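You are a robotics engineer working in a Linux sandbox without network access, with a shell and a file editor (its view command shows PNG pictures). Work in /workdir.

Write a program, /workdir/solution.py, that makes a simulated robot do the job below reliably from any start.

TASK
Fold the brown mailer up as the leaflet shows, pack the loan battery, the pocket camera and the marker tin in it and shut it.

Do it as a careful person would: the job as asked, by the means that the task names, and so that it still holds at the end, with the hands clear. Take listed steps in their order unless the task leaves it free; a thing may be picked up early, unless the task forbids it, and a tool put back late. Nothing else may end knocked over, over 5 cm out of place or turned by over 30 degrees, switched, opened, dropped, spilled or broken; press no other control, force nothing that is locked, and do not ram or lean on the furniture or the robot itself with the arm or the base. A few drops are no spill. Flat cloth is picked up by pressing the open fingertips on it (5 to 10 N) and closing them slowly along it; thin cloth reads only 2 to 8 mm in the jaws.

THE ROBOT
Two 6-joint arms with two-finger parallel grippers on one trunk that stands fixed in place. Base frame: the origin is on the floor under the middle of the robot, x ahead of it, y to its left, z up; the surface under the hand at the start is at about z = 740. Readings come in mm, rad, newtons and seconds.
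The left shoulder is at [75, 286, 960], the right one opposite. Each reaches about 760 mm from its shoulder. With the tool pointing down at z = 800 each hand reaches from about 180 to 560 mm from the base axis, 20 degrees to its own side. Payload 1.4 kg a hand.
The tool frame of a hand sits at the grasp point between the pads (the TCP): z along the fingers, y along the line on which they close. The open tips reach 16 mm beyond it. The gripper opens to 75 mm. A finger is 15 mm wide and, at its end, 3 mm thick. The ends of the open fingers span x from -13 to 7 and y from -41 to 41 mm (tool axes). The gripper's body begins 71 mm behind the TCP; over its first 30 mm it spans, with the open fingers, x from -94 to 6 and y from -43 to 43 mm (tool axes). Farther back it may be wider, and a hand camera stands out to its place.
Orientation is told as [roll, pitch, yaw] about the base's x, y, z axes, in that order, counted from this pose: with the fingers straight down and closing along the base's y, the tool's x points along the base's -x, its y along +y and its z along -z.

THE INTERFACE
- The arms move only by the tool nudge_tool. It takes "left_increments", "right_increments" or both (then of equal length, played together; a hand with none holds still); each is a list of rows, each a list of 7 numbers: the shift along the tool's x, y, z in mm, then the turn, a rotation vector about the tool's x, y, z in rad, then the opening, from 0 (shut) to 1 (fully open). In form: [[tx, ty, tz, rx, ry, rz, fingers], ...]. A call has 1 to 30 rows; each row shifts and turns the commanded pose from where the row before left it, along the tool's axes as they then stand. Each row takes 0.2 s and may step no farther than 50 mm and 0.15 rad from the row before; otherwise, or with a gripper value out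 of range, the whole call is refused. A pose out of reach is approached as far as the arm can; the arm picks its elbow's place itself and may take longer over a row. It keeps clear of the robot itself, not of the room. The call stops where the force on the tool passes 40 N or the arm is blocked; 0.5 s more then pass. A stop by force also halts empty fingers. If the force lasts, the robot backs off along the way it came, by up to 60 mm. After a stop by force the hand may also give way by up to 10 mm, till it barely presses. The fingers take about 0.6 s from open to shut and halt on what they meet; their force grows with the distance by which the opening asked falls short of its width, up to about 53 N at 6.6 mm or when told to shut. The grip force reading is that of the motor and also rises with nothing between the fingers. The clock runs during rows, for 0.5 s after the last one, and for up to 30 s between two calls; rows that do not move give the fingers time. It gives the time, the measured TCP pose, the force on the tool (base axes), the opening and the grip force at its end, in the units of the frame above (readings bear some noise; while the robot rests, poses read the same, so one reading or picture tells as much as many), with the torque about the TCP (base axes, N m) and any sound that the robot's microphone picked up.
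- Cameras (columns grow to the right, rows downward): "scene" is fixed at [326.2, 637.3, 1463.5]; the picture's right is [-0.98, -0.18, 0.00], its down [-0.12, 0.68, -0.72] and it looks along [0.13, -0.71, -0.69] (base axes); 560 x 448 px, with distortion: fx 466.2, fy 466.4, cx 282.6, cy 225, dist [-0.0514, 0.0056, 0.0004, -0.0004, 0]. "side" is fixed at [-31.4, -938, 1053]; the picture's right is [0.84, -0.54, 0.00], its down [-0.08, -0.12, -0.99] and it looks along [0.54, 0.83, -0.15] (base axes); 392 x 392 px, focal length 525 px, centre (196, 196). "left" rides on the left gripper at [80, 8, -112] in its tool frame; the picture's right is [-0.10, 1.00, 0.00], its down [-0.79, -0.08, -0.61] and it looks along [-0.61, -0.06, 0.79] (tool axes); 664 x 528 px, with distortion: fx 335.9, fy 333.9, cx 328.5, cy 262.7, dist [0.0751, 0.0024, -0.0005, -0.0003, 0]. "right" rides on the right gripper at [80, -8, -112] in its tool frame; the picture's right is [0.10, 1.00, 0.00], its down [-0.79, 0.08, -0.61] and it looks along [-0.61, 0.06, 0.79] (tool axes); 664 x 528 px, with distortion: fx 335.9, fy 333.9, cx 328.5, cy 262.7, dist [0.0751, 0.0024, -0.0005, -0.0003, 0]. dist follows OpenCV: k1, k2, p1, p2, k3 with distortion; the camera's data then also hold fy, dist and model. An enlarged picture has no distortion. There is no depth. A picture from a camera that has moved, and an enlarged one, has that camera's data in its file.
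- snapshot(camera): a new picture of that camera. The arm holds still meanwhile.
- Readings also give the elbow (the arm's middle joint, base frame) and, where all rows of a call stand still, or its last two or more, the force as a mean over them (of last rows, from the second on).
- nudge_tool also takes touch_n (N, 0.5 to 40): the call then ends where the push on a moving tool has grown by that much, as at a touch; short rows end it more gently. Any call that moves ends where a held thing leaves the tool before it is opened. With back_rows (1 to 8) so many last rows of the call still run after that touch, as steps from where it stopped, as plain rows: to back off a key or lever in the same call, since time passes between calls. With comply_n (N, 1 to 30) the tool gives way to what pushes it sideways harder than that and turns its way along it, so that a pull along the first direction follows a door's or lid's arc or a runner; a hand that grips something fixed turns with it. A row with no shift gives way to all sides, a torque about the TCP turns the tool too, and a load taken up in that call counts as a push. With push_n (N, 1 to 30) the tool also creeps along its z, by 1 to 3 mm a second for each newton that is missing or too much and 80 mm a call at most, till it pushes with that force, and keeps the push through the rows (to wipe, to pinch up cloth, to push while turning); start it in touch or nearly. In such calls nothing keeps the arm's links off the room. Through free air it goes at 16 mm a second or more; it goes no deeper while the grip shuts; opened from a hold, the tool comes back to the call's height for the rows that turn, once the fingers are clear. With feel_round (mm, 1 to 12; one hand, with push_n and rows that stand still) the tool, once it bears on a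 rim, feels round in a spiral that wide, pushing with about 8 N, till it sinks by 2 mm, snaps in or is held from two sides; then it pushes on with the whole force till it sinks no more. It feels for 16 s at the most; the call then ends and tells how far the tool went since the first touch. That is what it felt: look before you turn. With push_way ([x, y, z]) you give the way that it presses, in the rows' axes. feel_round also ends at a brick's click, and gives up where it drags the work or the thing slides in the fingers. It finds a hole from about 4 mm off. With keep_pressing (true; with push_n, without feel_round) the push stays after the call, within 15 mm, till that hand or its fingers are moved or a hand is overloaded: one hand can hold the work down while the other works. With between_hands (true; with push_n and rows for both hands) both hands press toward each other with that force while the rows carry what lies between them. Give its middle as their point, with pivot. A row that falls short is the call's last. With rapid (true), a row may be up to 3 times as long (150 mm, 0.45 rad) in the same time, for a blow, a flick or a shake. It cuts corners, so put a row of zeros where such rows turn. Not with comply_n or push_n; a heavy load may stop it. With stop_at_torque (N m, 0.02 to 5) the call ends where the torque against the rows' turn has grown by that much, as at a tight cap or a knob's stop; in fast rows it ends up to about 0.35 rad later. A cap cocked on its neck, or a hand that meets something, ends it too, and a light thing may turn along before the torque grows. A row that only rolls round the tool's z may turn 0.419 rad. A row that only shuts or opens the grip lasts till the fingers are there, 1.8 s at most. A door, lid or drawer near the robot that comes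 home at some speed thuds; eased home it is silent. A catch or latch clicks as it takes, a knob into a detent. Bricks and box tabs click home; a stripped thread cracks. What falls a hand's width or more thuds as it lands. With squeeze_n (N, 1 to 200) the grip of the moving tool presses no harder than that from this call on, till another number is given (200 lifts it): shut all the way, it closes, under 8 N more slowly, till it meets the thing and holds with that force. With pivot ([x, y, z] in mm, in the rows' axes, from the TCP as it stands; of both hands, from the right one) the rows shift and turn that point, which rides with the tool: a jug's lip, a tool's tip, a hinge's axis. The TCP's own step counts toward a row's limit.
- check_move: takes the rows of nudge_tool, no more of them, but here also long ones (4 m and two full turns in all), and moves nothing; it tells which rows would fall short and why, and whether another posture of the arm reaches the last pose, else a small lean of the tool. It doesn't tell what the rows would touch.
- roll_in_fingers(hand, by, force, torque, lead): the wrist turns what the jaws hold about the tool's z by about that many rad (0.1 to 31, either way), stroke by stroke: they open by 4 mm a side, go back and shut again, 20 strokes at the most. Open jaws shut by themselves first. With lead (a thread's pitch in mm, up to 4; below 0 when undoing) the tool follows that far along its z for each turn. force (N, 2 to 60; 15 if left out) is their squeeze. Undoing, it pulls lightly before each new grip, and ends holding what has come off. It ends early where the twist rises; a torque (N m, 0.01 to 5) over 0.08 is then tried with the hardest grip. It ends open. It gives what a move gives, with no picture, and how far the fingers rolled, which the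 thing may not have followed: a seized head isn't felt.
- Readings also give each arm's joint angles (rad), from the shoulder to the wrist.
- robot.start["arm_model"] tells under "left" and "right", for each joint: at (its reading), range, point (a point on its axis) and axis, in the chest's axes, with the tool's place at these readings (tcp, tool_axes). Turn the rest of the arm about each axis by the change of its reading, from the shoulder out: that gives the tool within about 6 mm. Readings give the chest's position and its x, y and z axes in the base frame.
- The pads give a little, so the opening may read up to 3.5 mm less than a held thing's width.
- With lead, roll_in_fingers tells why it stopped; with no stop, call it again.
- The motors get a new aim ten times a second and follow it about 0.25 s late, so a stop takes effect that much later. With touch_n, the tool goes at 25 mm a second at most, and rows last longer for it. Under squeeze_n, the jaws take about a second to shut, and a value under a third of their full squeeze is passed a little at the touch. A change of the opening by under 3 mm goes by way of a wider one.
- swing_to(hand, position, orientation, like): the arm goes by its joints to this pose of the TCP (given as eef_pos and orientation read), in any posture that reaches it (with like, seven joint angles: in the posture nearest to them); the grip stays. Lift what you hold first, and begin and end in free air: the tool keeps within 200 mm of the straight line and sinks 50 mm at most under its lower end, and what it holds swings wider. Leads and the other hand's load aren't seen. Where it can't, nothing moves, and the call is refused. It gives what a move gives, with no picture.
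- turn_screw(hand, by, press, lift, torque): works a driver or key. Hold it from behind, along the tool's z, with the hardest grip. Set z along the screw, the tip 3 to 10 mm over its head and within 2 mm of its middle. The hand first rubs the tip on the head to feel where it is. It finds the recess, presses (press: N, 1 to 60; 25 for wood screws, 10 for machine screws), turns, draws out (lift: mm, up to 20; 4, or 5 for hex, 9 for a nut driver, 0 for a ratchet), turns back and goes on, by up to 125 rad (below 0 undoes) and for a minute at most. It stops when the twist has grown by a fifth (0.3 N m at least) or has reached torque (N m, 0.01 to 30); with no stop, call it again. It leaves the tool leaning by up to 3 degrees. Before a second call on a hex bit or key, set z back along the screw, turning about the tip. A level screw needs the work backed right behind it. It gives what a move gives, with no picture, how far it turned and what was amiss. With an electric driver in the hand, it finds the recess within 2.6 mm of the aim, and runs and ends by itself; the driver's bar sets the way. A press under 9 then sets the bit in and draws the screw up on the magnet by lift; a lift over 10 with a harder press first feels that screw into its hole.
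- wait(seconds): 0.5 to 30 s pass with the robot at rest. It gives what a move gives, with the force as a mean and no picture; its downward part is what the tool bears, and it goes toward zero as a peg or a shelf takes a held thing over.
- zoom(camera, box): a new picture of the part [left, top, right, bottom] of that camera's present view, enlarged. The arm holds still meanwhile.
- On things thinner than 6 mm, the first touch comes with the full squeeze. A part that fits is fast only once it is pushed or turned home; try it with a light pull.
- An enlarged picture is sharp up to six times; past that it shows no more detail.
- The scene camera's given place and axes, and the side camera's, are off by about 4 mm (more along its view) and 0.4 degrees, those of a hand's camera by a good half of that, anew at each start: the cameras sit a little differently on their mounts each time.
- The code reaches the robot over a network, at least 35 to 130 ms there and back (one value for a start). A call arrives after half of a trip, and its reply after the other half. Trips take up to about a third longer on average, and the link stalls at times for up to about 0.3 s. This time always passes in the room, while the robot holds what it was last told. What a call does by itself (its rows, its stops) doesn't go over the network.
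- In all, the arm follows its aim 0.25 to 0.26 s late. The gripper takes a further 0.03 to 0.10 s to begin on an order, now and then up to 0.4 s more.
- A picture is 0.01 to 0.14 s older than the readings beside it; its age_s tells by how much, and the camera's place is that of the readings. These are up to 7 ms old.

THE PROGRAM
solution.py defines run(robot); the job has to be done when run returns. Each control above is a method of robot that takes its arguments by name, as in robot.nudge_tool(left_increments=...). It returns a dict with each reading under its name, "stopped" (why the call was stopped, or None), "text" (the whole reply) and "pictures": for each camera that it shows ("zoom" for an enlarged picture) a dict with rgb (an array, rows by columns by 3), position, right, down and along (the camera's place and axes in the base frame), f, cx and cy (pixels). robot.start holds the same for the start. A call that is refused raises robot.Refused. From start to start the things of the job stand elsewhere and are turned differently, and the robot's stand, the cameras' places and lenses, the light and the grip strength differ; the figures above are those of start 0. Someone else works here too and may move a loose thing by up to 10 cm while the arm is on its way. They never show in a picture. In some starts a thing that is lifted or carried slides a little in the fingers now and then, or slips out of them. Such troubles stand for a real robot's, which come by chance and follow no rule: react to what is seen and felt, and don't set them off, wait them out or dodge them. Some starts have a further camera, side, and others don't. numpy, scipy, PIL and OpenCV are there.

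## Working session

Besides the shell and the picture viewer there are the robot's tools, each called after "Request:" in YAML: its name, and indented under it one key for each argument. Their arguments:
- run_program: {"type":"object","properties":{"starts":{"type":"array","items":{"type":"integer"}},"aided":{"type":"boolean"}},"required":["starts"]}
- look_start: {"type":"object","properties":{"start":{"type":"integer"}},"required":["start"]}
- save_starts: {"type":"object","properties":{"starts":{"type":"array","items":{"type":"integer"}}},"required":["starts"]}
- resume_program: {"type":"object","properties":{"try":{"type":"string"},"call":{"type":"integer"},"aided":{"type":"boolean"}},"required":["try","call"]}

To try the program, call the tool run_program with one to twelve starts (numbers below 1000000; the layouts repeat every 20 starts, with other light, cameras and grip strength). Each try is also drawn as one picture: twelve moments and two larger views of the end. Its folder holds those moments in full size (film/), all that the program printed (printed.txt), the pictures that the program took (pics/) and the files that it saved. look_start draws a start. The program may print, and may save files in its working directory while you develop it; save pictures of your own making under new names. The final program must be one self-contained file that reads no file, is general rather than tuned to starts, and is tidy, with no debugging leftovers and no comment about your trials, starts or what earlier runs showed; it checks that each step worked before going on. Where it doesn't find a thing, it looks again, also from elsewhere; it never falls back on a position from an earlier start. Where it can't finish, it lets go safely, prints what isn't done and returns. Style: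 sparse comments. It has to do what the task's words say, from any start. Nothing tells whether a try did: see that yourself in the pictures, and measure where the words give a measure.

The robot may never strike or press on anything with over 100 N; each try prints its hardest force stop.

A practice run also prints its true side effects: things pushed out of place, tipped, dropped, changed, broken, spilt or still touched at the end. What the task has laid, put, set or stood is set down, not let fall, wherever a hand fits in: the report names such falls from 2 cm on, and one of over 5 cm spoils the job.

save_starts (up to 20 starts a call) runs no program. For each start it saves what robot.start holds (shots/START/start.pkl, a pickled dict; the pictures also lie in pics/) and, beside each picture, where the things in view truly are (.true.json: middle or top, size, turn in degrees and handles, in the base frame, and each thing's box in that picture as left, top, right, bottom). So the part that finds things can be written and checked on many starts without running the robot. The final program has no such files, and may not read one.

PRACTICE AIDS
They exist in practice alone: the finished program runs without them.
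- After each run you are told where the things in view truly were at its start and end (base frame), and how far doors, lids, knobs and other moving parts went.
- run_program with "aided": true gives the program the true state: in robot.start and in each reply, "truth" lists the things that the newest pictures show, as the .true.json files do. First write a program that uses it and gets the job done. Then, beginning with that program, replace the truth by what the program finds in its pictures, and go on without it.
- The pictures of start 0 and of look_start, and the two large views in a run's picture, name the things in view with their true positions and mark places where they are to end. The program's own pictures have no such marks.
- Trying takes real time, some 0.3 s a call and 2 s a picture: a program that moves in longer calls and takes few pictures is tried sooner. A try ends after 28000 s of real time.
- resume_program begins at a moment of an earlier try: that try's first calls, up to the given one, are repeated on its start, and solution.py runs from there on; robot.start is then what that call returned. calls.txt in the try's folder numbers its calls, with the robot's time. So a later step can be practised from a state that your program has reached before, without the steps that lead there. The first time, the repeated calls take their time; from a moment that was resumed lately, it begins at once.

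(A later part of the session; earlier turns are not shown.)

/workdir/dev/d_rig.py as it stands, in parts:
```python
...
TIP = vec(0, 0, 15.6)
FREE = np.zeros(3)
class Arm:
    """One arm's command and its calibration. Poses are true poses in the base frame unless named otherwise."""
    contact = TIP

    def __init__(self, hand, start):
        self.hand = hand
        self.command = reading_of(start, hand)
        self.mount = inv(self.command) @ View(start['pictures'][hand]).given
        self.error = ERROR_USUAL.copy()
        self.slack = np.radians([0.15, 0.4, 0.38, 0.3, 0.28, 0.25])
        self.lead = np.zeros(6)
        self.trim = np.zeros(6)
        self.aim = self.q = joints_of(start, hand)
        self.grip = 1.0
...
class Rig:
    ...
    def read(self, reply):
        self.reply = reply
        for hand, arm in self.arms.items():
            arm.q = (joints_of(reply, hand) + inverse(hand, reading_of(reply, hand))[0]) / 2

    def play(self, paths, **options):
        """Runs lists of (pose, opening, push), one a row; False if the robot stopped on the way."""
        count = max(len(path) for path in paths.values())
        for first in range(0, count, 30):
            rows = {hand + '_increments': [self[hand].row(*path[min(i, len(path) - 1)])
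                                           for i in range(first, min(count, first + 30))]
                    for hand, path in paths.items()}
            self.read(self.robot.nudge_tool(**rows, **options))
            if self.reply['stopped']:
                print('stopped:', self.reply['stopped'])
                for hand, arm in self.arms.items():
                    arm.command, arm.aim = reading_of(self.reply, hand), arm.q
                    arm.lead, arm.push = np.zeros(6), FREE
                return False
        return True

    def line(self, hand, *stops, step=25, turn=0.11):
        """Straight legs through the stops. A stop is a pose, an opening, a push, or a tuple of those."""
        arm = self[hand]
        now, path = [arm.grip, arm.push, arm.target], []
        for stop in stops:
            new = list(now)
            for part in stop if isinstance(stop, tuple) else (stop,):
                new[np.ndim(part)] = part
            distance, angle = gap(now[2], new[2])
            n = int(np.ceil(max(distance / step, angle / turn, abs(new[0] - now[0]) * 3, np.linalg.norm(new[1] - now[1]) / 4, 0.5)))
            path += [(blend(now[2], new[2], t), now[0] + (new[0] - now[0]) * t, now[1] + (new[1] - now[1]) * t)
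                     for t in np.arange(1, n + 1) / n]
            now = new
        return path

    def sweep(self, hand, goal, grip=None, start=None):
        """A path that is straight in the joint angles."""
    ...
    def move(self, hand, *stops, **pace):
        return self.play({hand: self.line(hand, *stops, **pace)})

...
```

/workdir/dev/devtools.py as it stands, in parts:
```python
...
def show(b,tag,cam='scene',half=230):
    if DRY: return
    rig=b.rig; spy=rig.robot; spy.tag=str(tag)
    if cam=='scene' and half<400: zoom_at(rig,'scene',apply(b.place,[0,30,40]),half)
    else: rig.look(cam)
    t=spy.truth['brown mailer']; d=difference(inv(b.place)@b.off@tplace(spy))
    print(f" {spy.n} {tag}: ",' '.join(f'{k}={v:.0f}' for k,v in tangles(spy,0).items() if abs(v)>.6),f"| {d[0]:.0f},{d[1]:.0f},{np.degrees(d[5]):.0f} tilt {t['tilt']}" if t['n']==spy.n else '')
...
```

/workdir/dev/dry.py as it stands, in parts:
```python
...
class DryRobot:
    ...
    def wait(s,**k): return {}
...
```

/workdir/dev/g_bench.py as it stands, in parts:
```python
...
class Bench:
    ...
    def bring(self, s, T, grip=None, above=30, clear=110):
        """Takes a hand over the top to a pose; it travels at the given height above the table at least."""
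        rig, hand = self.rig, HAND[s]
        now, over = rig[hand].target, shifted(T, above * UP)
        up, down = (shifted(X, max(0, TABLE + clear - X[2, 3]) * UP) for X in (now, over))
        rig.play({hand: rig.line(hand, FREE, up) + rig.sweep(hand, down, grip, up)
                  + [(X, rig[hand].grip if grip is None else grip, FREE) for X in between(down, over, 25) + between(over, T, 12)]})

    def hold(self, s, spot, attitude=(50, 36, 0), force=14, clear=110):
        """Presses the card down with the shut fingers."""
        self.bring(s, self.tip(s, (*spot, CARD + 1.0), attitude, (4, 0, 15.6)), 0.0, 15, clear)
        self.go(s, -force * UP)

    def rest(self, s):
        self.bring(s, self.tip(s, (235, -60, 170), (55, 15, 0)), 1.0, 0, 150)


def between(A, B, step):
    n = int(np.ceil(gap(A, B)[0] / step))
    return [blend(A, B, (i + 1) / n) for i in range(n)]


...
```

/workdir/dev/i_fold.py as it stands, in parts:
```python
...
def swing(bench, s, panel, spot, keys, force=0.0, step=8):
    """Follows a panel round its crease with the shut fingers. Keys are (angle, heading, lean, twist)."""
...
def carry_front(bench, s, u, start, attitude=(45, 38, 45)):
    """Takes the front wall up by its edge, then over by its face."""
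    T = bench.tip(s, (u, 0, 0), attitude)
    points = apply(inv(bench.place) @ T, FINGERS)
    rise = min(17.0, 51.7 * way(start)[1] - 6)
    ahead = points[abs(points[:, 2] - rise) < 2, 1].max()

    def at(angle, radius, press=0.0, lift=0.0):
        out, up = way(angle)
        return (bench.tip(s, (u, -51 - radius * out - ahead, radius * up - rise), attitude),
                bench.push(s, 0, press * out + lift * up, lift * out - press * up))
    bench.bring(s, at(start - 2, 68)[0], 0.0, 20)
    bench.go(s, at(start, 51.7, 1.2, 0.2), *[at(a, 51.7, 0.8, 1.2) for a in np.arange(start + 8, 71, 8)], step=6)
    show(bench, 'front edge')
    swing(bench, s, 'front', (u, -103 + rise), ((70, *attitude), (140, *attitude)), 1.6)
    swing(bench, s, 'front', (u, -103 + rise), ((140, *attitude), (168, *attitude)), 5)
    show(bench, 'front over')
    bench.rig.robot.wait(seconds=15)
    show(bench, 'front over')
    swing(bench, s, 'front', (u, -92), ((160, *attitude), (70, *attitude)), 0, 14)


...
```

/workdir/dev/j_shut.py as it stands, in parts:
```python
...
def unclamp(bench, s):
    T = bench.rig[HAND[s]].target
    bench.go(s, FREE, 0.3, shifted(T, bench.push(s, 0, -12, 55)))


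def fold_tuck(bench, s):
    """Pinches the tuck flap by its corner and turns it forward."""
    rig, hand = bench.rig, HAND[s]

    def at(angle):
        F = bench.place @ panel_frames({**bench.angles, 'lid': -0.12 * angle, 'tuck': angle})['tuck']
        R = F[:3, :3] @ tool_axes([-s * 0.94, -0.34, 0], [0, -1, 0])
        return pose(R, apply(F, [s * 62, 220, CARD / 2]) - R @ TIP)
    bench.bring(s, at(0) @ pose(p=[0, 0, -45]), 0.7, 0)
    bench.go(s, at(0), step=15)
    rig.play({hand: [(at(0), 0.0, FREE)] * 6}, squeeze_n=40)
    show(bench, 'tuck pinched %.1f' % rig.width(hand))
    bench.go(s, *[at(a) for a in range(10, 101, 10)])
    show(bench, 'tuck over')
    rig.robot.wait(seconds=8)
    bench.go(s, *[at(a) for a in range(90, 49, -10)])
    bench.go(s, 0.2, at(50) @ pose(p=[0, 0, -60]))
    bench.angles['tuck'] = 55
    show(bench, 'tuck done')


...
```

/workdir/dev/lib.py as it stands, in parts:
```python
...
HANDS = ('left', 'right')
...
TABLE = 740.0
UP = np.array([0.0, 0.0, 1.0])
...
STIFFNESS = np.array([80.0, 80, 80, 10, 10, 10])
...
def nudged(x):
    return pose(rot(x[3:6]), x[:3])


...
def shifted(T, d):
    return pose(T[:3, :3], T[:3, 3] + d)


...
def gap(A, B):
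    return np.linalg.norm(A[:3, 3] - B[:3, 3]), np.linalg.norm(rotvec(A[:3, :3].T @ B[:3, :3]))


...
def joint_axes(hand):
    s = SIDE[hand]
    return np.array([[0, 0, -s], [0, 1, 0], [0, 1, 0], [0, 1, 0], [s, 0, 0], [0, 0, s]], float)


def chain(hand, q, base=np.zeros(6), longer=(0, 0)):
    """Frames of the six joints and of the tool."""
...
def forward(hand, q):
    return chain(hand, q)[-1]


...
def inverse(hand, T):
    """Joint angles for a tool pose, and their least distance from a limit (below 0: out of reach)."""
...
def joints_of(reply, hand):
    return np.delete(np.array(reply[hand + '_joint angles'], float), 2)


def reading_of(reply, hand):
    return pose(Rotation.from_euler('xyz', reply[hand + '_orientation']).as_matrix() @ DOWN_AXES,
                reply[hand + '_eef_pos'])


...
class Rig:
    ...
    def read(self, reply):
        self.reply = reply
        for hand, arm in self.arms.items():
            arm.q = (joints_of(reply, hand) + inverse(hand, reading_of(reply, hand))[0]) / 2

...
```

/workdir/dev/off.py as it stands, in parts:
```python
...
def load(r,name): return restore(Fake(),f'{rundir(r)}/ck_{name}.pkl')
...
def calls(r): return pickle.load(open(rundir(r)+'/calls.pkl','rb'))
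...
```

```bash
cd /workdir/dev; cat c_vision.py devtools.py; cat x7.py x8.py x5.py
```

```text
# ---------------------------------------------------------------- pictures

MAT_COLOUR = vec(82, 135, 132)


class View:
    """A picture with its lens and the camera's pose in the base frame."""

    def __init__(self, picture, place=None, gains=1.0):
        self.rgb = picture['rgb'].astype(np.float32) * np.float32(gains) + 1
        self.focal = vec(picture['f'], picture.get('fy', picture['f']))
        self.centre = vec(picture['cx'], picture['cy'])
        self.dist = np.array(picture.get('dist', np.zeros(5)), float)
        u, _, v = np.linalg.svd(np.column_stack([picture['right'], picture['down'], picture['along']]))
        self.given = pose(u @ v, picture['position'])
        self.place = self.given if place is None else place

    def pixels(self, X):
        depth = np.maximum(X[..., 2], 1.0)
        x, y = np.clip(X[..., 0] / depth, -1.6, 1.6), np.clip(X[..., 1] / depth, -1.6, 1.6)
        k1, k2, p1, p2 = self.dist[:4]
        r = x * x + y * y
        d = 1 + k1 * r + k2 * r * r
        return np.stack([x * d + 2 * p1 * x * y + p2 * (r + 2 * x * x),
                         y * d + p1 * (r + 2 * y * y) + 2 * p2 * x * y], -1) * self.focal + self.centre

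    def project(self, P):
        return self.pixels(apply(inv(self.place), P))

    def colours(self, uv):
        uv = uv.astype(np.float32)
        return cv2.remap(self.rgb, uv[..., 0], uv[..., 1], cv2.INTER_LINEAR, borderValue=(1, 1, 1))

    def on_plane(self, uv, z):
        K = np.array([[self.focal[0], 0, self.centre[0]], [0, self.focal[1], self.centre[1]], [0, 0, 1]])
        xy = cv2.undistortPoints(np.array(uv, float).reshape(-1, 1, 2), K, self.dist)[:, 0]
        rays = np.column_stack([xy, np.ones(len(xy))]) @ self.place[:3, :3].T
        return self.place[:3, 3] + rays * ((z - self.place[2, 3]) / rays[:, 2:])

    def profiles(self, T, points, along, outward, reach, step=0.5):
        """Colours across model edges; T takes model points to the camera's frame."""
        uv = self.pixels(apply(T, points))
        t = self.pixels(apply(T, points + 0.5 * along)) - uv
        t /= np.linalg.norm(t, axis=1)[:, None] + 1e-9
        n = np.column_stack([t[:, 1], -t[:, 0]])
        n *= np.where(((self.pixels(apply(T, points + 0.5 * outward)) - uv) * n).sum(1) < 0, -1, 1)[:, None]
        offsets = np.arange(-reach, reach + 0.01, step)
        line = uv[:, None] + n[:, None] * offsets[:, None]
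        return uv, n, offsets, sum(self.colours(line + k * t[:, None]) for k in (-1, 0, 1)) / 3


def peaks(score, valid=True):
    """Sub-sample place and height of each row's highest valid score."""
    rows = np.arange(len(score))
    masked = (score * valid)[:, 1:-1]
    j = masked.argmax(1) + 1
    a, b, c = score[rows, j - 1], score[rows, j], score[rows, j + 1]
    return j + np.clip(0.5 * (a - c) / np.minimum(a - 2 * b + c, -1e-3), -1, 1), masked.max(1)


GRID_STEP = 2.5
GRID = np.stack(np.meshgrid(np.arange(50, 950, GRID_STEP), np.arange(-600, 600, GRID_STEP), [TABLE], indexing='ij'), -1)[:, :, 0]


def from_above(view, height=0.0):
    return view.colours(view.project(GRID + [0, 0, height]))


def tints(rgb):
    return np.log(rgb[..., 0] / rgb[..., 1]), np.log(rgb[..., 2] / rgb[..., 1])


def colour_gains(view):
    """Gains that bring the mat to its known colour."""
    rgb = from_above(view)[(abs(GRID[..., 0] - 500) < 250) & (abs(GRID[..., 1]) < 330)]
    rgb = rgb[rgb[:, 1] > 55]
    red = tints(rgb)[0]
    mat = np.median(rgb[red < np.percentile(red, 6) + 0.12], 0)
    return MAT_COLOUR / mat


def is_mat(rgb):
    red, blue = tints(rgb)
    return (red < -0.28) & (abs(blue) < 0.2) & (rgb[..., 1] > 30)


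def is_card(rgb):
    red, blue = tints(rgb)
    return (red > 0.03) & (red < 0.5) & (blue < -0.15) & (blue > -0.55) & (rgb[..., 1] > 35)


def blank_mask(T, shape, origin, step):
    mask = np.zeros(shape, np.uint8)
    for panel in PANELS.values():
        corners = apply(T, np.column_stack([panel[3], np.zeros(len(panel[3]))]))
        cv2.fillPoly(mask, [np.int32((corners[:, 1::-1] - origin[::-1]) / step * 8)], 1, shift=3)
    return mask


def find_blank(views):
    """Rough pose of the flat blank, and the share of it that shows as card."""
    maps = [from_above(v) for v in views]
    card = np.any([is_card(m) for m in maps], 0)
    evidence = cv2.resize(np.float32(card) - np.any([is_mat(m) for m in maps], 0), None, fx=0.5, fy=0.5,
                          interpolation=cv2.INTER_AREA)
    evidence = cv2.copyMakeBorder(evidence, 56, 56, 56, 56, cv2.BORDER_CONSTANT, value=0)
    best = (-np.inf, None)
    for yaw in np.radians(np.arange(0, 360, 2)):
        mask = blank_mask(planar(0, 0, yaw), (113, 113), vec(-280, -280), 2 * GRID_STEP)
        template = 2 * np.float32(mask) - cv2.dilate(mask, np.ones((9, 9), np.uint8))
        _, score, _, (col, row) = cv2.minMaxLoc(cv2.matchTemplate(evidence, template, cv2.TM_CCORR))
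        if score > best[0]:
            best = (score, planar(*(GRID[2 * row, 2 * col, :2] + GRID_STEP / 2), yaw))
    return best[1], card[blank_mask(best[1], card.shape, GRID[0, 0, :2], GRID_STEP) > 0].mean()


def match_rim(view, T, reach):
    uv, n, offsets, rgb = view.profiles(T, RIM, np.cross(RIM_NORMALS, UP), RIM_NORMALS, reach + 4)
    red = rgb[..., 0]
    at, height = peaks(red[:, 6:-10] - red[:, 10:-6], is_card(rgb[:, :-16]) & is_mat(rgb[:, 16:]))
    good = height > 8
    return RIM[good], (uv + n * (offsets[8] + 0.5 * at)[:, None])[good], n[good]


def fit_blank(view, blank, first_reach=50):
    """The flat blank's pose in the camera's frame with its covariance, or None."""
    T = inv(view.place) @ blank
    for reach in [r for r in (50, 40, 25, 12, 6, 3, 3) if r <= first_reach]:
        points, seen, n = match_rim(view, T, reach)
        if len(points) < 30:
            return None

        def misses(x):
            return np.r_[((view.pixels(apply(nudged(x) @ T, points)) - seen) * n).sum(1), x[:3] * reach / 100, x[3:] * reach * 2]
        fit = least_squares(misses, np.zeros(6), loss='cauchy', f_scale=reach / 6, x_scale=[1, 1, 1, .005, .005, .005])
        T = nudged(fit.x) @ T
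    if (abs(fit.fun[:-6]) < 0.7).sum() < max(30, 0.7 * len(points)):
        return None
    return T, np.linalg.inv(fit.jac.T @ fit.jac) * 0.5 ** 2


FINGER_EDGES = (((6, 3.8, 12), (6, 7.7, -10), 10, (0, 1, 0)), ((6, 9.9, -16), (6, 19.9, -40), 8, (0, 1, 0)),
                ((-10, 0.45, 12), (-26, 1.15, -4), 8, (0, -1, 0)), ((-34, 1.9, -12), (-54, 3.7, -32), 8, (0, -1, 0)),
                ((6, 0.6, 15.6), (6, 1.4, 15.6), 3, (0, 0, 1)))


def fit_mount(views, mount):
    """The hand camera's pose in the tool frame, from the outline of the open fingers; None if they don't show."""
    rows = [(np.add(p, (0, 37.5, 0)) * [1, s, 1], unit(np.subtract(b, a)) * [1, s, 1], np.multiply(out, [1, s, 1]))
            for s in (1, -1) for a, b, count, out in FINGER_EDGES for p in np.linspace(a, b, count)]
    points, along, outward = (np.array(x) for x in zip(*rows))
    for reach in (22, 16, 12, 8, 5, 3, 2):
        found = []
        for view in views:
            uv, n, offsets, rgb = view.profiles(inv(mount), points, along, outward, reach + 1)
            bright = np.minimum(rgb.max(2), 150)
            at, height = peaks(bright[:, 4:] - bright[:, :-4])
            found.append([x[height > 20] for x in (points, uv + n * (offsets[2] + 0.5 * at)[:, None], n)])
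        P, seen, n = (np.vstack(x) for x in zip(*found))
        if len(P) < 30:
            return None
        fit = least_squares(lambda t: np.r_[((views[0].pixels(apply(inv(mount), P - t)) - seen) * n).sum(1), t * 0.02],
                            np.zeros(3), loss='cauchy', f_scale=reach / 6)
        mount = shifted(mount, fit.x)
    return mount if np.median(abs(fit.fun)) < 0.6 else None

import pickle, time, os, copy
np.set_printoptions(precision=1,suppress=True,linewidth=200)
STRICT=False
class Spy:
    """dev wrapper: counts calls, logs pictures and replies"""
    def __init__(s,robot,n=0):
        s.r=robot; s.start=robot.start; s.Refused=robot.Refused; s.n=n; s.log=[]; s.tag=''; s.truth={}; s.calls=[]; s.note(robot.start)
    def note(s,r):
        for t in r.get('truth') or []: s.truth[t['name']]=dict(t,n=s.n)
    def __getattr__(s,k):
        def f(**a):
            r=getattr(s.r,k)(**a); s.n+=1; s.note(r)
            s.calls.append((s.n,k,a,{x:y for x,y in r.items() if x not in('pictures',)}))
            for c,p in r.get('pictures',{}).items():
                s.log.append(dict(cam=a.get('camera',c),pic=p,tag=f'{s.n} {s.tag}',truth=r.get('truth'),n=s.n,hands={h:(s.rig[h].pose,s.rig.width(h)) for h in HANDS},mount={h:s.rig[h].mount for h in HANDS}))
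            if any(w in r.get('text','').lower() for w in('click','thud','heard','sound')): print('   TEXT',s.n,[l for l in r['text'].split('\n') if any(w in l.lower() for w in('click','thud','heard','sound'))])
            ex=[x for x in r if 'sound' in x or 'hear' in x or 'microphone' in x]
            if r.get('stopped') and STRICT: s.save(); raise SystemExit('STOP at %d %s'%(s.n,r['stopped']))
            if ex: print('   SOUND',s.n,[(x,r[x]) for x in ex])
            return r
        return f
    def save(s):
        pickle.dump(s.log,open('log.pkl','wb')); pickle.dump(s.calls,open('calls.pkl','wb'))
def angles(spy,age=0):
    return {k[13:]:round(t['now']) for k,t in spy.truth.items() if 'now' in t and k.startswith('brown') and t['n']>=spy.n-age and abs(t['now'])>.5}
def freeze(o):
    if type(o).__name__ in ('Arm','View','Mailer','Item'): return ('@',type(o).__name__,freeze(o.__dict__))
    if type(o).__name__ in ('Rig','Spy'): return ('@@',)
    if isinstance(o,dict): return {k:freeze(v) for k,v in o.items() if k!='pictures'}
    if isinstance(o,(list,tuple)): return type(o)(freeze(v) for v in o)
    return o
def thaw(o,rig):
    if isinstance(o,tuple) and len(o) and isinstance(o[0],str) and o[0]=='@':
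        c=globals()[o[1]]; x=c.__new__(c); x.__dict__.update(thaw(o[2],rig)); return x
    if isinstance(o,tuple) and len(o) and isinstance(o[0],str) and o[0]=='@@': return rig
    if isinstance(o,dict): return {k:thaw(v,rig) for k,v in o.items()}
    if isinstance(o,(list,tuple)): return type(o)(thaw(v,rig) for v in o)
    return o
def checkpoint(rig,name,**more):
    pickle.dump((rig.robot.n,freeze(rig.__dict__),freeze(more)),open(f'ck_{name}.pkl','wb')); print('CK',name,rig.robot.n,'t',rig.reply['time'])
def restore(robot,path):
    import glob
    if ':' in path: r,nm=path.split(':'); path=sorted(glob.glob(f'/workdir/runs/{r}*'))[0]+f'/ck_{nm}.pkl'
    n,d,more=pickle.load(open(path,'rb')); rig=Rig.__new__(Rig); rig.__dict__.update(thaw(d,rig)); rig.robot=Spy(robot,n); rig.robot.rig=rig
    return rig,thaw(more,rig)
def fresh(robot):
    spy=Spy(robot); rig=Rig(spy); spy.rig=rig; return rig
def zoom_at(rig,cam,P,half):
    c=rig.cams[cam]; u,v=c.project(np.asarray(P,float)); r=half/((P-c.place[:3,3])@c.place[:3,2])*c.focal[0]; H,W=c.size
    u=np.clip(u,r*1.25,W-r*1.25); v=np.clip(v,r,H-r)
    return rig.look(cam,[u-r*1.25,v-r,u+r*1.25,v+r])
def tip_pose(R,p,at=TIP): return pose(R,np.asarray(p,float)-R@np.asarray(at,float))
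def setup_cams(rig):
    rig.cams={}
    for c in ('scene','side'):
        if c in rig.robot.start['pictures']:
            v=View(rig.robot.start['pictures'][c]); v.size=v.rgb.shape[:2]; v.rgb=None; rig.cams[c]=v
def peek(rig,cam,tag='',P=None,half=110):
    rig.robot.tag=tag; v=rig.look(cam) if P is None else zoom_at(rig,cam,P,half); print('  ',rig.robot.n,tag,angles(rig.robot)); return v
def advance(rig,run,upto=10**6):
    """bring a restored rig to a later call of a run"""
    import glob
    for n,k,a,r in pickle.load(open(sorted(glob.glob(f'/workdir/runs/{run}*'))[0]+'/calls.pkl','rb')):
        if n<=rig.robot.n or n>upto: continue
        rig.robot.n=n; rig.robot.note(r)
        if k=='nudge_tool':
            rig.read(r)
            for h in HANDS:
                for row in a.get(h+'_increments',[]):
                    rig[h].command=rig[h].command@nudged(np.array(row[:6])); rig[h].grip=row[6]
                if r['stopped']: rig[h].command=reading_of(r,h)
                rig[h].aim=rig[h].q
    print('advanced to',rig.robot.n)
TN={'base':'','front':'front wall','back':'back wall','lid':'lid','tuck':'tuck flap'}
for _m,_s in(('+','right'),('-','left')):
    for _a,_b in (('front ear','front ear'),('back ear','back ear'),('outer','outer wall'),('top','wall top'),('inner','inner wall'),('wing','lid wing')): TN[_a+_m]=_s+' '+_b
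def tangles(spy,age=10**6):
    return {k:spy.truth['brown mailer '+n]['now'] for k,n in TN.items() if n and 'brown mailer '+n in spy.truth and spy.truth['brown mailer '+n]['n']>=spy.n-age}
def tplace(spy,name='brown mailer'):
    t=spy.truth[name]; return planar(*t['centre'][:2],np.radians(t['yaw']))
def titem(b,name):
    if DRY: return {'battery':planar(515,233,1.64),'camera':planar(270,-287,2.98),'tin':planar(271,-206,0)}[name]
    T=b.off@tplace(b.rig.robot,{'battery':'loan battery','camera':'pocket camera','tin':'marker tin'}[name])
    return T@planar(0,0,np.pi/2*(name=='camera'),0)
DRY=False
def show(b,tag,cam='scene',half=230):
    if DRY: return
    rig=b.rig; spy=rig.robot; spy.tag=str(tag)
    if cam=='scene' and half<400: zoom_at(rig,'scene',apply(b.place,[0,30,40]),half)
    else: rig.look(cam)
    t=spy.truth['brown mailer']; d=difference(inv(b.place)@b.off@tplace(spy))
    print(f" {spy.n} {tag}: ",' '.join(f'{k}={v:.0f}' for k,v in tangles(spy,0).items() if abs(v)>.6),f"| {d[0]:.0f},{d[1]:.0f},{np.degrees(d[5]):.0f} tilt {t['tilt']}" if t['n']==spy.n else '')
def tsee(b):
    if not DRY: b.place=b.off@tplace(b.rig.robot); b.angles.update(tangles(b.rig.robot))
def save(b,name):
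    if not DRY: checkpoint(b.rig,name,**{k:v for k,v in b.__dict__.items() if k!='rig'})
def resume(robot,ck):
    rig,m=restore(robot,ck); b=Bench(rig,m.get('B')); b.__dict__.update(m); return b
def flatsee(b,hands=HANDS):
    if DRY: return
    rig=b.rig; found=[]
    for h in hands:
        vw=rig.look(h); s=fit_blank(vw,b.place,40)
        if s is not None: N=vw.place@s[0]; found.append([N[0,3],N[1,3],yaw_of(N)])
    print('flatsee',[np.array(f)*[1,1,57.3] for f in found],'expected',b.place[:2,3],np.degrees(yaw_of(b.place)).round(1))
    if found: b.place=planar(*np.mean(found,0)); b.off=b.place@inv(tplace(rig.robot))
def need(b,**lims):
    if DRY: return
    a=tangles(b.rig.robot)
    for k,(lo,hi) in lims.items():
        k=k.replace('_',' ').replace('P','+').replace('M','-')
        if not lo<=a[k]<=hi: raise SystemExit(f'NEED {k}={a[k]}')
def zoomh(b,hand,P,half):
    if DRY: return
    rig=b.rig; v=rig.look(hand); X=apply(b.place,P); u,w=v.project(X); r=half/((X-v.place[:3,3])@v.place[:3,2])*v.focal[0]
    u=np.clip(u,1.25*r,663-1.25*r); w=np.clip(w,r,527-r); return rig.look(hand,[u-1.25*r,w-r,u+1.25*r,w+r])
def eye(b,s,spot,attitude,distance,aim=(-.36,0,1)):
    R=b.tip(s,(0,0,0),attitude)[:3,:3]
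    return pose(R,apply(b.place,spot)-distance*R@unit(aim)-R@b.rig[HAND[s]].mount[:3,3])
def run(robot):
    b=resume(robot,'028:propped'); rig=b.rig; spy=rig.robot
    def lid(angles,f): b.go(1,*[b.behind(1,'lid',{'back':a},(55,np.interp(a,(60,110),(158,136))),LID_ATTITUDE,f) for a in angles],step=12)
    try:
        b.hold(-1,(-10,-80)); show(b,'held front'); tsee(b); b.angles={'top-':22}
        by_lid(b,1,'front',range(18,83,4)); show(b,'front 82'); spy.wait(seconds=4)
        by_lid(b,1,'front',range(75,14,-5),0); show(b,'front down')
        b.go(-1,FREE,shifted(rig['left'].target,45*UP)); show(b,'front free'); tsee(b); b.angles={'top-':22,'front':33}
        b.hold(-1,(-10,30),(80,25,-45),clear=50); show(b,'held base'); tsee(b); b.angles={'top-':22,'front':33}; save(b,'held')
        lid(range(35,76,5),.5); spy.wait(seconds=2); lid(range(65,24,-10),0)
        b.go(-1,FREE,shifted(rig['left'].target,35*UP)); b.hold(-1,(135,0),(55,42,-45),clear=45); show(b,'held flap'); tsee(b); b.angles={'top-':22,'front':33}
        lid(range(35,161,5),.9); show(b,'back over'); spy.wait(seconds=10)
        lid(range(145,70,-10),0); b.angles['back']=88
        b.go(1,shifted(rig['right'].target,b.push(1,120,0,0))); b.rest(1); show(b,'back rel'); tsee(b); need(b,back=(75,100)); save(b,'back')
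        carry_front(b,1,-55,b.angles['front']); b.angles['front']=90; b.rest(1); show(b,'front rel'); tsee(b); need(b,front=(75,105)); save(b,'walls')
        fold_ear(b,1,'front'); fold_ear(b,1,'back'); save(b,'ears')
    finally: spy.save()
def pack(b,s,name,u):
    rig=b.rig; P=titem(b,name); best=max(((min(reach_margin(rig,HAND[s],grasp_pose(P,t,l)),.1)+l/1000,t,l) for t in grasp_turns(name,False) for l in (25,32,40)))
    print(name,best); T=grasp_pose(P,*best[1:])
    print(take(b,s,name,T,THINGS[name][1]),rig.width(HAND[s]))
    put(b,s,shifted(grasp_pose(b.place@planar(u,6,np.pi/2,0),0,42),(2+(42-best[2])*.5)*UP),2.5,235); show(b,name)
    b.rest(s)
def run(robot):
    b=resume(robot,'047:right'); rig=b.rig; spy=rig.robot
    try:
        tsee(b); b.angles.update({'wing+':82,'top+':90,'outer+':90,'inner+':90})
        unclamp(b,-1); b.rest(-1); show(b,'free',half=400)
        pack(b,-1,'battery',-51); pack(b,1,'tin',20); show(b,'packed'); tsee(b); save(b,'packed')
        clamp(b,1); fold_tuck(b,-1); fold_wing(b,-1); unclamp(b,1); b.rest(1); b.rest(-1); show(b,'flaps'); tsee(b); save(b,'flaps')
        shut_lid(b,-1); b.rest(1); spy.wait(seconds=20); show(b,'end')
    finally: spy.save()
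def run(robot):
    b=resume(robot,'007:cal'); rig=b.rig; spy=rig.robot; b.edge=250
    try:
        b.off=b.place@inv(planar(395,-2,np.radians(-111)))
        items={'tin':b.off@planar(474,-214,0),'camera':b.off@planar(550,-244,np.radians(114))}
        for name,turn,dest in (('tin',15,planar(285,-205,np.radians(60))),('camera',-90,planar(655,-262,np.radians(95)))):
            P=items[name]; ok=take(b,1,name,grasp_pose(P,turn,15),THINGS[name][0 if turn%180 else 1]); print(name,ok,rig.width('right'))
            put(b,1,grasp_pose(dest,turn,15)) if name=='tin' else put(b,1,grasp_pose(planar(285,-290,np.radians(170)),turn,15))
        rig.play({h:rig.sweep(h,parked(h),1.0) for h in HANDS}); show(b,'parked',half=300)
        for k in range(2):
            drag(b,planar(385,0,-np.pi/2),b.edge)
            for s in (1,-1): b.rest(s)
            flatsee(b)
        show(b,'dragged',half=300); save(b,'A')
    finally: spy.save()
```

```bash
cd /workdir/dev; cat off.py mont.py dry.py build.py; python3 - <<'E'
import pickle,glob,re,collections
c=collections.Counter()
for f in sorted(glob.glob('/workdir/runs/*/calls.pkl')):
    try: L=pickle.load(open(f,'rb'))
    except Exception as e: continue
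    for n,k,a,r in L:
        t=r.get('text','')
        for l in t.split('\n'):
            if 'out of reach' in l or 'approached' in l: c[(f.split('/')[3],n,l[:330])]+=1
for k in list(c)[-25:]: print(k)
print(len(c))
print(L[-3][3]['text'])
E
```

```text
import sys; sys.path.insert(0,'/workdir/dev')
exec(open('/workdir/dev/lib.py').read()); exec(open('/workdir/dev/devtools.py').read())
import glob
from mont import mont
class Fake:
    start={}; Refused=Exception
def rundir(r): return sorted(glob.glob(f'/workdir/runs/{r}*'))[0]
def load(r,name): return restore(Fake(),f'{rundir(r)}/ck_{name}.pkl')
def logs(r): return pickle.load(open(rundir(r)+'/log.pkl','rb'))
def calls(r): return pickle.load(open(rundir(r)+'/calls.pkl','rb'))
exec(open('/workdir/dev/geo.py').read())
import sys,pickle,cv2,numpy as np
def mont(ims,cols,w,path,labels=None):
    out=[]
    for i,im in enumerate(ims):
        h=int(w*.8); s=min(w/im.shape[1],h/im.shape[0]); r=cv2.resize(im,None,fx=s,fy=s,interpolation=cv2.INTER_AREA if s<1 else cv2.INTER_CUBIC)
        o=np.zeros((h,w,3),'u1'); o[:r.shape[0],:r.shape[1]]=r[:h,:w]
        cv2.putText(o,str(labels[i] if labels else i),(4,16),0,.5,(255,0,0),2); out.append(o)
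    while len(out)%cols: out.append(np.zeros_like(out[0]))
    cv2.imwrite(path,np.vstack([np.hstack(out[i:i+cols]) for i in range(0,len(out),cols)])[:,:,::-1])
if __name__=='__main__':
    import glob
    d=glob.glob(f'/workdir/runs/{sys.argv[1]}*')[0]
    L=pickle.load(open(d+'/log.pkl','rb')); idx=eval(sys.argv[2]) if len(sys.argv)>2 else range(len(L))
    idx=[i for i in idx if i<len(L)]
    cols=int(sys.argv[3]) if len(sys.argv)>3 else 4
    mont([L[i]['pic']['rgb'] for i in idx],cols,(int(sys.argv[4]) if len(sys.argv)>4 else 1400)//cols,'/workdir/pics/m.png',[f"{i} {L[i]['tag']}" for i in idx]); print(len(L))
"""python3 dry.py xN.py [lim] [draw calls...]: runs an experiment without the robot and lists tight clearances"""
import sys; exec(open("/workdir/dev/off.py").read())
DRY=True
class DryRobot:
    start={}; Refused=Exception
    def wait(s,**k): return {}
LOG=[]
def play(self,paths,**o):
    n=max(map(len,paths.values())); b=BENCH[0]; worst={}; line=sys._getframe(1)
    names=[]
    while line: names.append(line.f_code.co_name); line=line.f_back
    for i in range(n):
        for h,p in paths.items(): self[h].row(*p[min(i,len(p)-1)]); self[h].q=self[h].aim
        if i%2==0 or i==n-1:
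            hands={h:(self[h].target,self[h].grip) for h in HANDS}
            for k,(d,w) in clear(hands,b.place,b.angles,getattr(b,'edge',None),LIM).items():
                if w=='tip' or (k[0] not in [h[0] for h in paths] and k!='arms'): continue
                if d<worst.get(k,(99,))[0]: worst[k]=(d,f'{w}@{i}')
    LOG.append((hands,b.place,dict(b.angles)))
    if worst: print(len(LOG)-1,'<'.join(x for x in names[:4] if x not in('move','go','run','<module>')),n,ctext(worst))
    self.rows=getattr(self,'rows',0)+n+3
    return True
Rig.play=play; BENCH=[None]; _r=resume
def resume(robot,ck): BENCH[0]=_r(robot,ck); BENCH[0].rig.robot.save=lambda:0; BENCH[0].rig.robot.wait=lambda **k:BENCH[0].rig.reply; return BENCH[0]
if __name__=='__main__':
    LIM=float(sys.argv[2]) if len(sys.argv)>2 else 8
    exec(open(sys.argv[1]).read()); run(DryRobot()); print(len(LOG),'calls',BENCH[0].rig.rows*.2,'s')
    if len(sys.argv)>3: sheet([draw(*LOG[i],label=str(i),size=360,span=560) for i in eval(sys.argv[3])],4)
import sys,glob
parts=sorted(glob.glob('/workdir/dev/[a-k]_*.py'))
src=''.join(open(p).read() for p in parts)
open('/workdir/dev/lib.py','w').write(src)
if len(sys.argv)>1:
    if sys.argv[1]=='final': open('/workdir/solution.py','w').write(src)
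    else: open('/workdir/solution.py','w').write(src+'\n'+open('/workdir/dev/devtools.py').read()+'\n'+open('/workdir/dev/'+sys.argv[1]).read())
('020_start7', 56, "left hand out of reach, approached as far as the arm can: row 2 (row 2: the arm would meet the robot's body; short by 13.0 mm and 0.0 rad)")
('028_start7', 113, "right hand out of reach, approached as far as the arm can: row 22 (row 22: the arm would meet the robot's body; short by 4.0 mm and 0.0 rad)")
('035_start7', 191, 'right hand out of reach, approached as far as the arm can: row 7 (row 7: the arm would meet the other arm; short by 18.0 mm and 0.052 rad)')
('038_start7', 196, "left hand out of reach, approached as far as the arm can: row 1 (row 1: the arm would meet the robot's body; short by 13.0 mm and 0.052 rad)")
('045_start7', 215, "left hand out of reach, approached as far as the arm can: row 1 (row 1: the arm would meet the robot's body; short by 18.0 mm and 0.07 rad)")
('048_start7', 274, 'left hand out of reach, approached as far as the arm can: row 19 (row 19: joint 4 at its end (1 is at the shoulder); short by 5.0 mm and 0.017 rad)')
6
time: 648.5
left_eef_pos: [299.4, 63.2, 863.7]
left_orientation: [0.948, -0.648, -1.948]
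left_contact_force: [0.7, 0.5, 0.3]
left_moment: [0.0, 0.03, -0.03]
left_grip_width: 0.0
left_finger_force: 0.0
left_joint angles: [0.934, -0.002, 0.0, 2.885, -0.826, 1.702, -0.752]
left_elbow: [71.9, 283.4, 1226.5]
right_eef_pos: [320.1, -230.4, 926.9]
right_orientation: [0.082, -0.18, 0.995]
right_contact_force: [0.9, 0.1, -0.5]
right_moment: [0.01, -0.03, -0.02]
right_grip_width: 75.2
right_finger_force: 0.1
right_joint angles: [0.258, 0.059, 0.0, 1.958, 1.044, 1.389, -0.737]
right_elbow: [92.1, -291.6, 1222.4]
right joints allow a turn about the tool's z of: [2.967, -1.222]
chest position: [-0.1, -0.2, 960.2]
chest axes: [[1.0, 0.0, 0.0], [0.0, 1.0, 0.0], [0.0, 0.0, 1.0]]
stops so far: 1, the hardest at 40 N
```

```bash
cd /workdir/dev; python3 build.py; cat > /tmp/t.py <<'E'
exec(open('/workdir/dev/off.py').read())
np.set_printoptions(precision=2,suppress=True,linewidth=200)
def wrench_tau(h,r):
    q=joints_of(r,h); fr=chain(h,q); at=fr[-1][:3,3]; F=np.array(r[h+'_contact_force']); M=np.array(r[h+'_moment'])
    ax=[f[:3,:3]@a for f,a in zip(fr,joint_axes(h))]
    return np.array([np.cross(a,at-f[:3,3])@F/1000+a@M for f,a in zip(fr,ax)])
rows=[]
for run,ck in (('031',('028','propped')),('032',('031','ears')),('048',('047','right'))):
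    rig,m=load(*ck); cmd={h:rig[h].command.copy() for h in HANDS}
    for n,k,a,r in calls(run):
        if k!='nudge_tool': continue
        for h in HANDS:
            for row in a.get(h+'_increments',[]): cmd[h]=cmd[h]@nudged(np.array(row[:6]))
            if r['stopped']: cmd[h]=reading_of(r,h)
            d=inverse(h,cmd[h])[0]-inverse(h,reading_of(r,h))[0]; t=wrench_tau(h,r)
            if run=='031' : rows.append((d,t,h))
            if run=='031' and n%4==0 and h+'_increments' in a: print(run,n,h,np.degrees(d),np.degrees(-t/STIFFNESS),np.degrees(d+t/STIFFNESS))
for h in HANDS:
    D=np.array([r[0] for r in rows if r[2]==h]);T=np.array([r[1] for r in rows if r[2]==h])
    for j in range(6):
        A=np.c_[T[:,j],np.ones(len(T))]; c=np.linalg.lstsq(A,D[:,j],rcond=None)[0]; print(h,j,-1/c[0],np.degrees(c[1]),np.degrees((A@c-D[:,j]).std()),np.degrees(D[:,j].std()))
E
python3 /tmp/t.py
```

```text
031 96 left [ 0.33  0.98  0.31 -0.81  0.09  0.15] [-0.06  0.54 -0.05 -0.67  0.28 -0.29] [ 0.39  0.43  0.37 -0.14 -0.2   0.45]
031 100 right [ 0.5  -0.36 -0.02  0.13 -0.17  0.26] [ 0.44 -0.2   0.13  0.41 -1.69  0.27] [ 0.06 -0.16 -0.15 -0.28  1.52 -0.02]
031 108 left [-0.05  4.2   3.4   1.97  3.14 -0.76] [-0.01  4.74  2.8   3.95  4.33 -1.1 ] [-0.04 -0.55  0.6  -1.98 -1.19  0.34]
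031 112 right [ 0.67  1.38  0.05  0.32 -0.56 -0.13] [ 0.46  0.55  0.38  0.81 -0.32 -0.27] [ 0.2   0.84 -0.33 -0.5  -0.23  0.14]
031 120 right [ 0.02  0.51 -0.69  0.37 -0.4  -0.23] [-0.08 -0.21 -0.27 -0.61  0.55  0.18] [ 0.1   0.73 -0.42  0.98 -0.95 -0.42]
031 124 right [-0.06  0.54 -0.65  0.36  0.11 -0.03] [ 0.22 -0.02 -0.41 -1.98 -0.97  0.06] [-0.28  0.56 -0.25  2.34  1.08 -0.09]
left 0 575.318062135988 -0.043296816968008904 0.1243784964518532 0.12693660134963652
left 1 82.84864201777489 0.20738765704904266 0.33284633476277875 1.2916177003617086
left 2 85.71850474350654 0.2526083759519765 0.27283510759208496 0.7920534472635733
left 3 9.655920144225433 -0.9941160836544389 0.7531306738072456 3.2488837846586898
left 4 10.824165059359178 0.1906065226084002 0.54941983184168 2.519241798206326
left 5 11.281083144476815 0.09604500816128199 0.21681245937913182 0.869502700178882
right 0 105.5857936689381 0.2744894442944735 0.3052546942425762 0.4098961936294608
right 1 58.679735711913914 0.283028777274209 0.4716786670086216 0.7125046923443312
right 2 93.4520893138165 -0.1483197781196212 0.27127206269733034 0.3381187714475177
right 3 30.474242970508854 -0.005699522991795864 0.46212286628654176 0.5475014152615316
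right 4 14.675307375888085 -0.13087963461538757 0.8070213253009593 1.2888734151677035
right 5 14.969598975850165 0.14328396814914152 0.35577670073209905 0.42433435512618034
```

```bash
cd /workdir/dev; python3 - <<'E'
import re
s=open('d_rig.py').read()
s=s.replace('''    contact = TIP

    def __init__''','''    contact = TIP
    lost = False

    def __init__''')
s=s.replace('''            if self.reply['stopped']:
                print('stopped:', self.reply['stopped'])''','''            for hand, arm in self.arms.items():
                if hand + ' hand out of reach' in self.reply['text']:
                    print('short:', [line for line in self.reply['text'].split('\\n') if 'out of reach' in line])
                    arm.lost = True
            if self.reply['stopped']:
                print('stopped:', self.reply['stopped'])''')
s=s.replace('''    def line(self, hand, *stops''','''    def settle(self, hand):
        """In free air: if the arm is not where it was sent, takes up the command anew from where it is."""
        arm = self[hand]
        for _ in range(3):
            goal = arm.target
            distance, angle = gap(shifted(goal, 0), arm.pose)
            if not arm.lost and distance < 2.5 and angle < 0.02:
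                return
            print('settle', hand, arm.lost, distance, np.degrees(angle))
            arm.command, arm.aim, arm.lost = forward(hand, arm.q + arm.lead + arm.trim), arm.q, False
            self.move(hand, goal)

    def line(self, hand, *stops''')
open('d_rig.py','w').write(s)
s=open('g_bench.py').read()
old=s[s.index("        now, over = rig[hand].target"):s.index("    def hold(")]
new='''        grip = rig[hand].grip if grip is None else grip
        now, over = rig[hand].target, shifted(T, above * UP)
        up, down = (shifted(X, max(0, TABLE + clear - X[2, 3]) * UP) for X in (now, over))
        path = rig.line(hand, FREE, up)
        if rig[hand].lost:
            rig.play({hand: path})
            rig.settle(hand)
            path = []
        rig.play({hand: path + rig.sweep(hand, down, grip, up) + [(X, grip, FREE) for X in between(down, over, 25)]})
        rig.settle(hand)
        if above:
            rig.move(hand, T, step=12)

'''
s=s.replace(old,new)
open('g_bench.py','w').write(s)
s=open('i_fold.py').read()
s=s.replace('''((70, *attitude), (140, *attitude)), 1.6)
    swing(bench, s, 'front', (u, -103 + rise), ((140, *attitude), (168, *attitude)), 5)
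    show(bench, 'front over')
    bench.rig.robot.wait(seconds=15)
    show(bench, 'front over')
''','''((70, *attitude), (160, *attitude)), 1.6)
    show(bench, 'front over')
    bench.rig.robot.wait(seconds=8)
''')
open('i_fold.py','w').write(s)
s=open('j_shut.py').read()
s=s.replace("for a in range(10, 101, 10)])","for a in range(10, 96, 10)])")
open('j_shut.py','w').write(s)
s=open('x8.py').read()
s=s.replace("        unclamp(b,-1); b.rest(-1)","        rig['left'].lost=True; unclamp(b,-1); b.rest(-1)")
open('x8.py','w').write(s)
E
python3 build.py x8.py; python3 dry.py x8.py 5 2>&1 | tail -30
```

```text
0 unclamp 8 l:top-=-0(finger@0)
settle left True 0.1300888083349284 0.021806411882800126
battery (0.14, 180, 40)
False 6.0
8 bring<put<pack 32 l:reach=3(@6)
tin (0.14, 105, 40)
False 74.6
21 put<pack 5 r:wing+=1(finger@4)
26 clamp 7 r:wing+=3(finger@0)
30 fold_tuck 18 l:wing-=-1(finger@17)
31 fold_tuck 9 l:wing-=-1(finger@0)
39 unclamp 6 r:wing+=3(finger@0)
44 shut_lid 17 l:tuck=2(finger@10)
46 shut_lid 10 r:lid=-1(finger@8) r:wing+=-1(finger@9)
47 shut_lid 7 r:wing+=-1(finger@6) r:lid=-1(finger@4)
48 shut_lid 6 r:lid=-1(finger@4) r:wing+=-1(finger@0)
50 shut_lid 6 r:lid=-0(finger@0) r:wing+=-1(finger@4)
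51 shut_lid 5 r:lid=0(finger@0) r:wing+=-1(finger@0)
52 bring<rest 15 r:lid=1(finger@0) r:wing+=-1(finger@0) r:tuck=-1(finger@2)
53 calls 126.80000000000001 s
```

Request:
resume_program:
  try: "047_start7"
  call: 243
  aided: true

```text
start 7: the program ran to its end; ended at 677 s after 81 calls; force stops 0; side effects: none; picture: runs/049_start7/film.png
truly, at the start (base frame, mm): brown mailer middle [395.0, -2.0, 741.0], turned -111.0 degrees; loan battery middle [515.0, 233.0, 753.0], turned 94.0 degrees; brown mailer inside top [398.0, -3.0, 742.0], turned -111.0 degrees; pocket camera middle [550.0, -244.0, 754.0], turned 24.0 degrees; marker tin middle [474.0, -214.0, 752.0], turned -76.0 degrees; marker block middle [359.0, -495.0, 752.0], turned 82.0 degrees; brown mailer front wall middle [323.0, 26.0, 741.0], turned to 0.0 degrees (shut 90.0, open 0.0); brown mailer left front ear middle [366.0, 133.0, 741.0], turned to -0.0 degrees (shut 90.0, open 0.0); marker block middle [359.0, -595.0, 752.0], turned 6.0 degrees; brown mailer right front ear middle [283.0, -82.0, 741.0], turned to -0.0 degrees (shut 90.0, open 0.0); marker block middle [414.0, -395.0, 752.0], turned 96.0 degrees; brown mailer left outer wall middle [439.0, 112.0, 741.0], turned to -0.0 degrees (shut 90.0, open 0.0); brown mailer left wall top middle [449.0, 138.0, 741.0], turned to -0.0 degrees (shut 90.0, open 0.0); brown mailer left inner wall middle [459.0, 164.0, 741.0], turned to 0.0 degrees (shut 90.0, open 0.0); marker block middle [359.0, -695.0, 752.0], turned -6.0 degrees; brown mailer right outer wall middle [350.0, -115.0, 741.0], turned to -0.0 degrees (shut 90.0, open 0.0)
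truly, at the end (base frame, mm): brown mailer middle [339.0, 40.0, 741.0], turned -115.0 degrees; loan battery middle [364.0, 81.0, 755.0], turned 159.0 degrees; brown mailer inside top [342.0, 38.0, 742.0], turned -115.0 degrees; pocket camera middle [270.0, -287.0, 754.0], turned 81.0 degrees; marker tin middle [336.0, 12.0, 754.0], turned -143.0 degrees; brown mailer front wall middle [290.0, 63.0, 767.0], turned to 84.4 degrees (shut 90.0, open 0.0); brown mailer left front ear middle [350.0, 138.0, 767.0], turned to 89.4 degrees (shut 90.0, open 0.0); brown mailer left wall top middle [379.0, 125.0, 793.0], turned to 89.1 degrees (shut 90.0, open 0.0); brown mailer left inner wall middle [377.0, 122.0, 768.0], turned to 90.1 degrees (shut 90.0, open 0.0); brown mailer tuck flap middle [347.0, 36.0, 895.0], turned to 67.9 degrees (shut 90.0, open 0.0); brown mailer lid middle [375.0, 23.0, 842.0], turned to 9.3 degrees (shut 90.0, open 0.0); brown mailer left outer wall middle [380.0, 127.0, 767.0], turned to 89.5 degrees (shut 90.0, open 0.0); brown mailer right front ear middle [271.0, -32.0, 767.0], turned to 89.4 degrees (shut 90.0, open 0.0); brown mailer back wall middle [384.0, 19.0, 767.0], turned to 91.5 degrees (shut 90.0, open 0.0); brown mailer right wall top middle [299.0, -45.0, 793.0], turned to 88.5 degrees (shut 90.0, open 0.0); brown mailer left lid wing middle [409.0, 121.0, 841.0], turned to 35.9 degrees (shut 90.0, open 0.0)
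truly, parts that move: brown mailer front wall turns from 90 (shut) to 0 (open) degrees: 0 at the start, 0 to 85 on the way, 84.4 at the end; brown mailer left front ear turns from 90 (shut) to 0 (open) degrees: -0 at the start, -0 to 89.5 on the way, 89.4 at the end; brown mailer right front ear turns from 90 (shut) to 0 (open) degrees: -0 at the start, -0 to 89.7 on the way, 89.4 at the end; brown mailer left outer wall turns from 90 (shut) to 0 (open) degrees: -0 at the start, -0 to 89.9 on the way, 89.5 at the end; brown mailer left wall top turns from 90 (shut) to 0 (open) degrees: -0 at the start, -0 to 90.2 on the way, 89.1 at the end; brown mailer left inner wall turns from 90 (shut) to 0 (open) degrees: 0 at the start, 0 to 90.3 on the way, 90.1 at the end; brown mailer right outer wall turns from 90 (shut) to 0 (open) degrees: -0 at the start, -0 to 90.2 on the way, 89.5 at the end; brown mailer left back ear turns from 90 (shut) to 0 (open) degrees: 89.5 at the start, 89.4 to 89.5 on the way, 89.5 at the end
nt=85 back=84 lid=-1 wing+=80 front ear-=89 back ear-=89 outer-=89 top-=89 inner-=90 wing-=1 | -6,-1,-3 tilt 0
settle left False 3.764536378249436 1.5729831678566322
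tin (0.14, 120, 40)
settle right False 4.857575062002534 1.5585212291578114
True 44.6
settle right False 3.1515164076767928 0.5268314061729763
 275 tin:  front=85 back=84 lid=-1 front ear+=89 back ear+=89 outer+=89 top+=88 inner+=91 wing+=80 top-=89 | -6,-1,-3 tilt 0
 277 packed:  front ear+=89 outer+=89 top+=88 inner+=91 wing+=80 front ear-=89 back ear-=89 outer-=89 top-=89 inner-=90 wing-=1 | -6,-1,-3 tilt 0
CK packed 277 t 549.5
 284 tuck pinched 1.2:  front=85 back=84 lid=1 tuck=-1 front ear+=89 back ear+=89 outer+=90 top+=89 inner+=91 wing+=80 wing-=1 | -1,1,0 tilt 0
 286 tuck over:  front=85 lid=-8 tuck=86 front ear+=89 back ear+=89 outer+=90 top+=89 inner+=91 wing+=80 top-=89 wing-=1 | -1,1,0 tilt 0
 290 tuck done:  front=85 back=84 lid=-1 tuck=48 front ear+=89 back ear+=89 outer+=90 top+=89 inner+=91 wing+=80 wing-=1 | -1,2,0 tilt 0
 295 wing over:  front ear+=90 back ear+=90 outer+=90 top+=90 inner+=91 wing+=80 back ear-=90 outer-=90 top-=89 inner-=90 wing-=67 | 2,5,-2 tilt 0
 299 wing done:  front=85 front ear+=90 back ear+=90 outer+=90 top+=90 inner+=91 wing+=80 outer-=90 top-=89 inner-=90 wing-=37 | 2,2,0 tilt 0
 303 flaps:  front ear+=89 back ear+=90 outer+=90 top+=88 inner+=91 wing+=80 front ear-=89 outer-=90 top-=89 inner-=90 wing-=37 | 2,2,0 tilt 0
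CK flaps 303 t 612.4
settle left False 2.712315162418381 0.5758834639263866
 308 tuck in:  front=85 back=92 lid=11 tuck=110 wing+=80 front ear-=89 back ear-=90 outer-=90 top-=89 inner-=90 wing-=37 | 0,0,0 tilt 0
 312 lid 55:  front=85 back=92 lid=10 tuck=68 back ear+=90 outer+=90 top+=88 inner+=91 wing+=79 top-=89 wing-=36 | -6,-26,-20 tilt 0
 314 lid 79:  front=85 back=92 lid=10 back ear+=90 outer+=90 top+=88 inner+=91 wing+=79 front ear-=89 top-=89 inner-=90 | -9,-31,-23 tilt 0
 316 tuck free:  front=84 back=92 lid=10 front ear+=89 back ear+=90 outer+=90 top+=88 inner+=91 wing+=79 front ear-=89 top-=89 | -9,-32,-24 tilt 0
 318 pressed:  front=84 back=92 lid=9 front ear+=89 back ear+=90 outer+=90 top+=88 inner+=91 wing+=79 front ear-=89 top-=89 | -10,-33,-24 tilt 0
 321 free:  front=84 back=92 lid=9 tuck=68 back ear+=90 outer+=90 top+=88 inner+=91 wing+=79 front ear-=89 top-=89 | -11,-34,-25 tilt 0
 324 end:  front=84 back=92 lid=9 tuck=68 front ear+=89 top+=88 front ear-=89 outer-=90 top-=89 inner-=90 wing-=36 | -11,-34,-25 tilt 0
```

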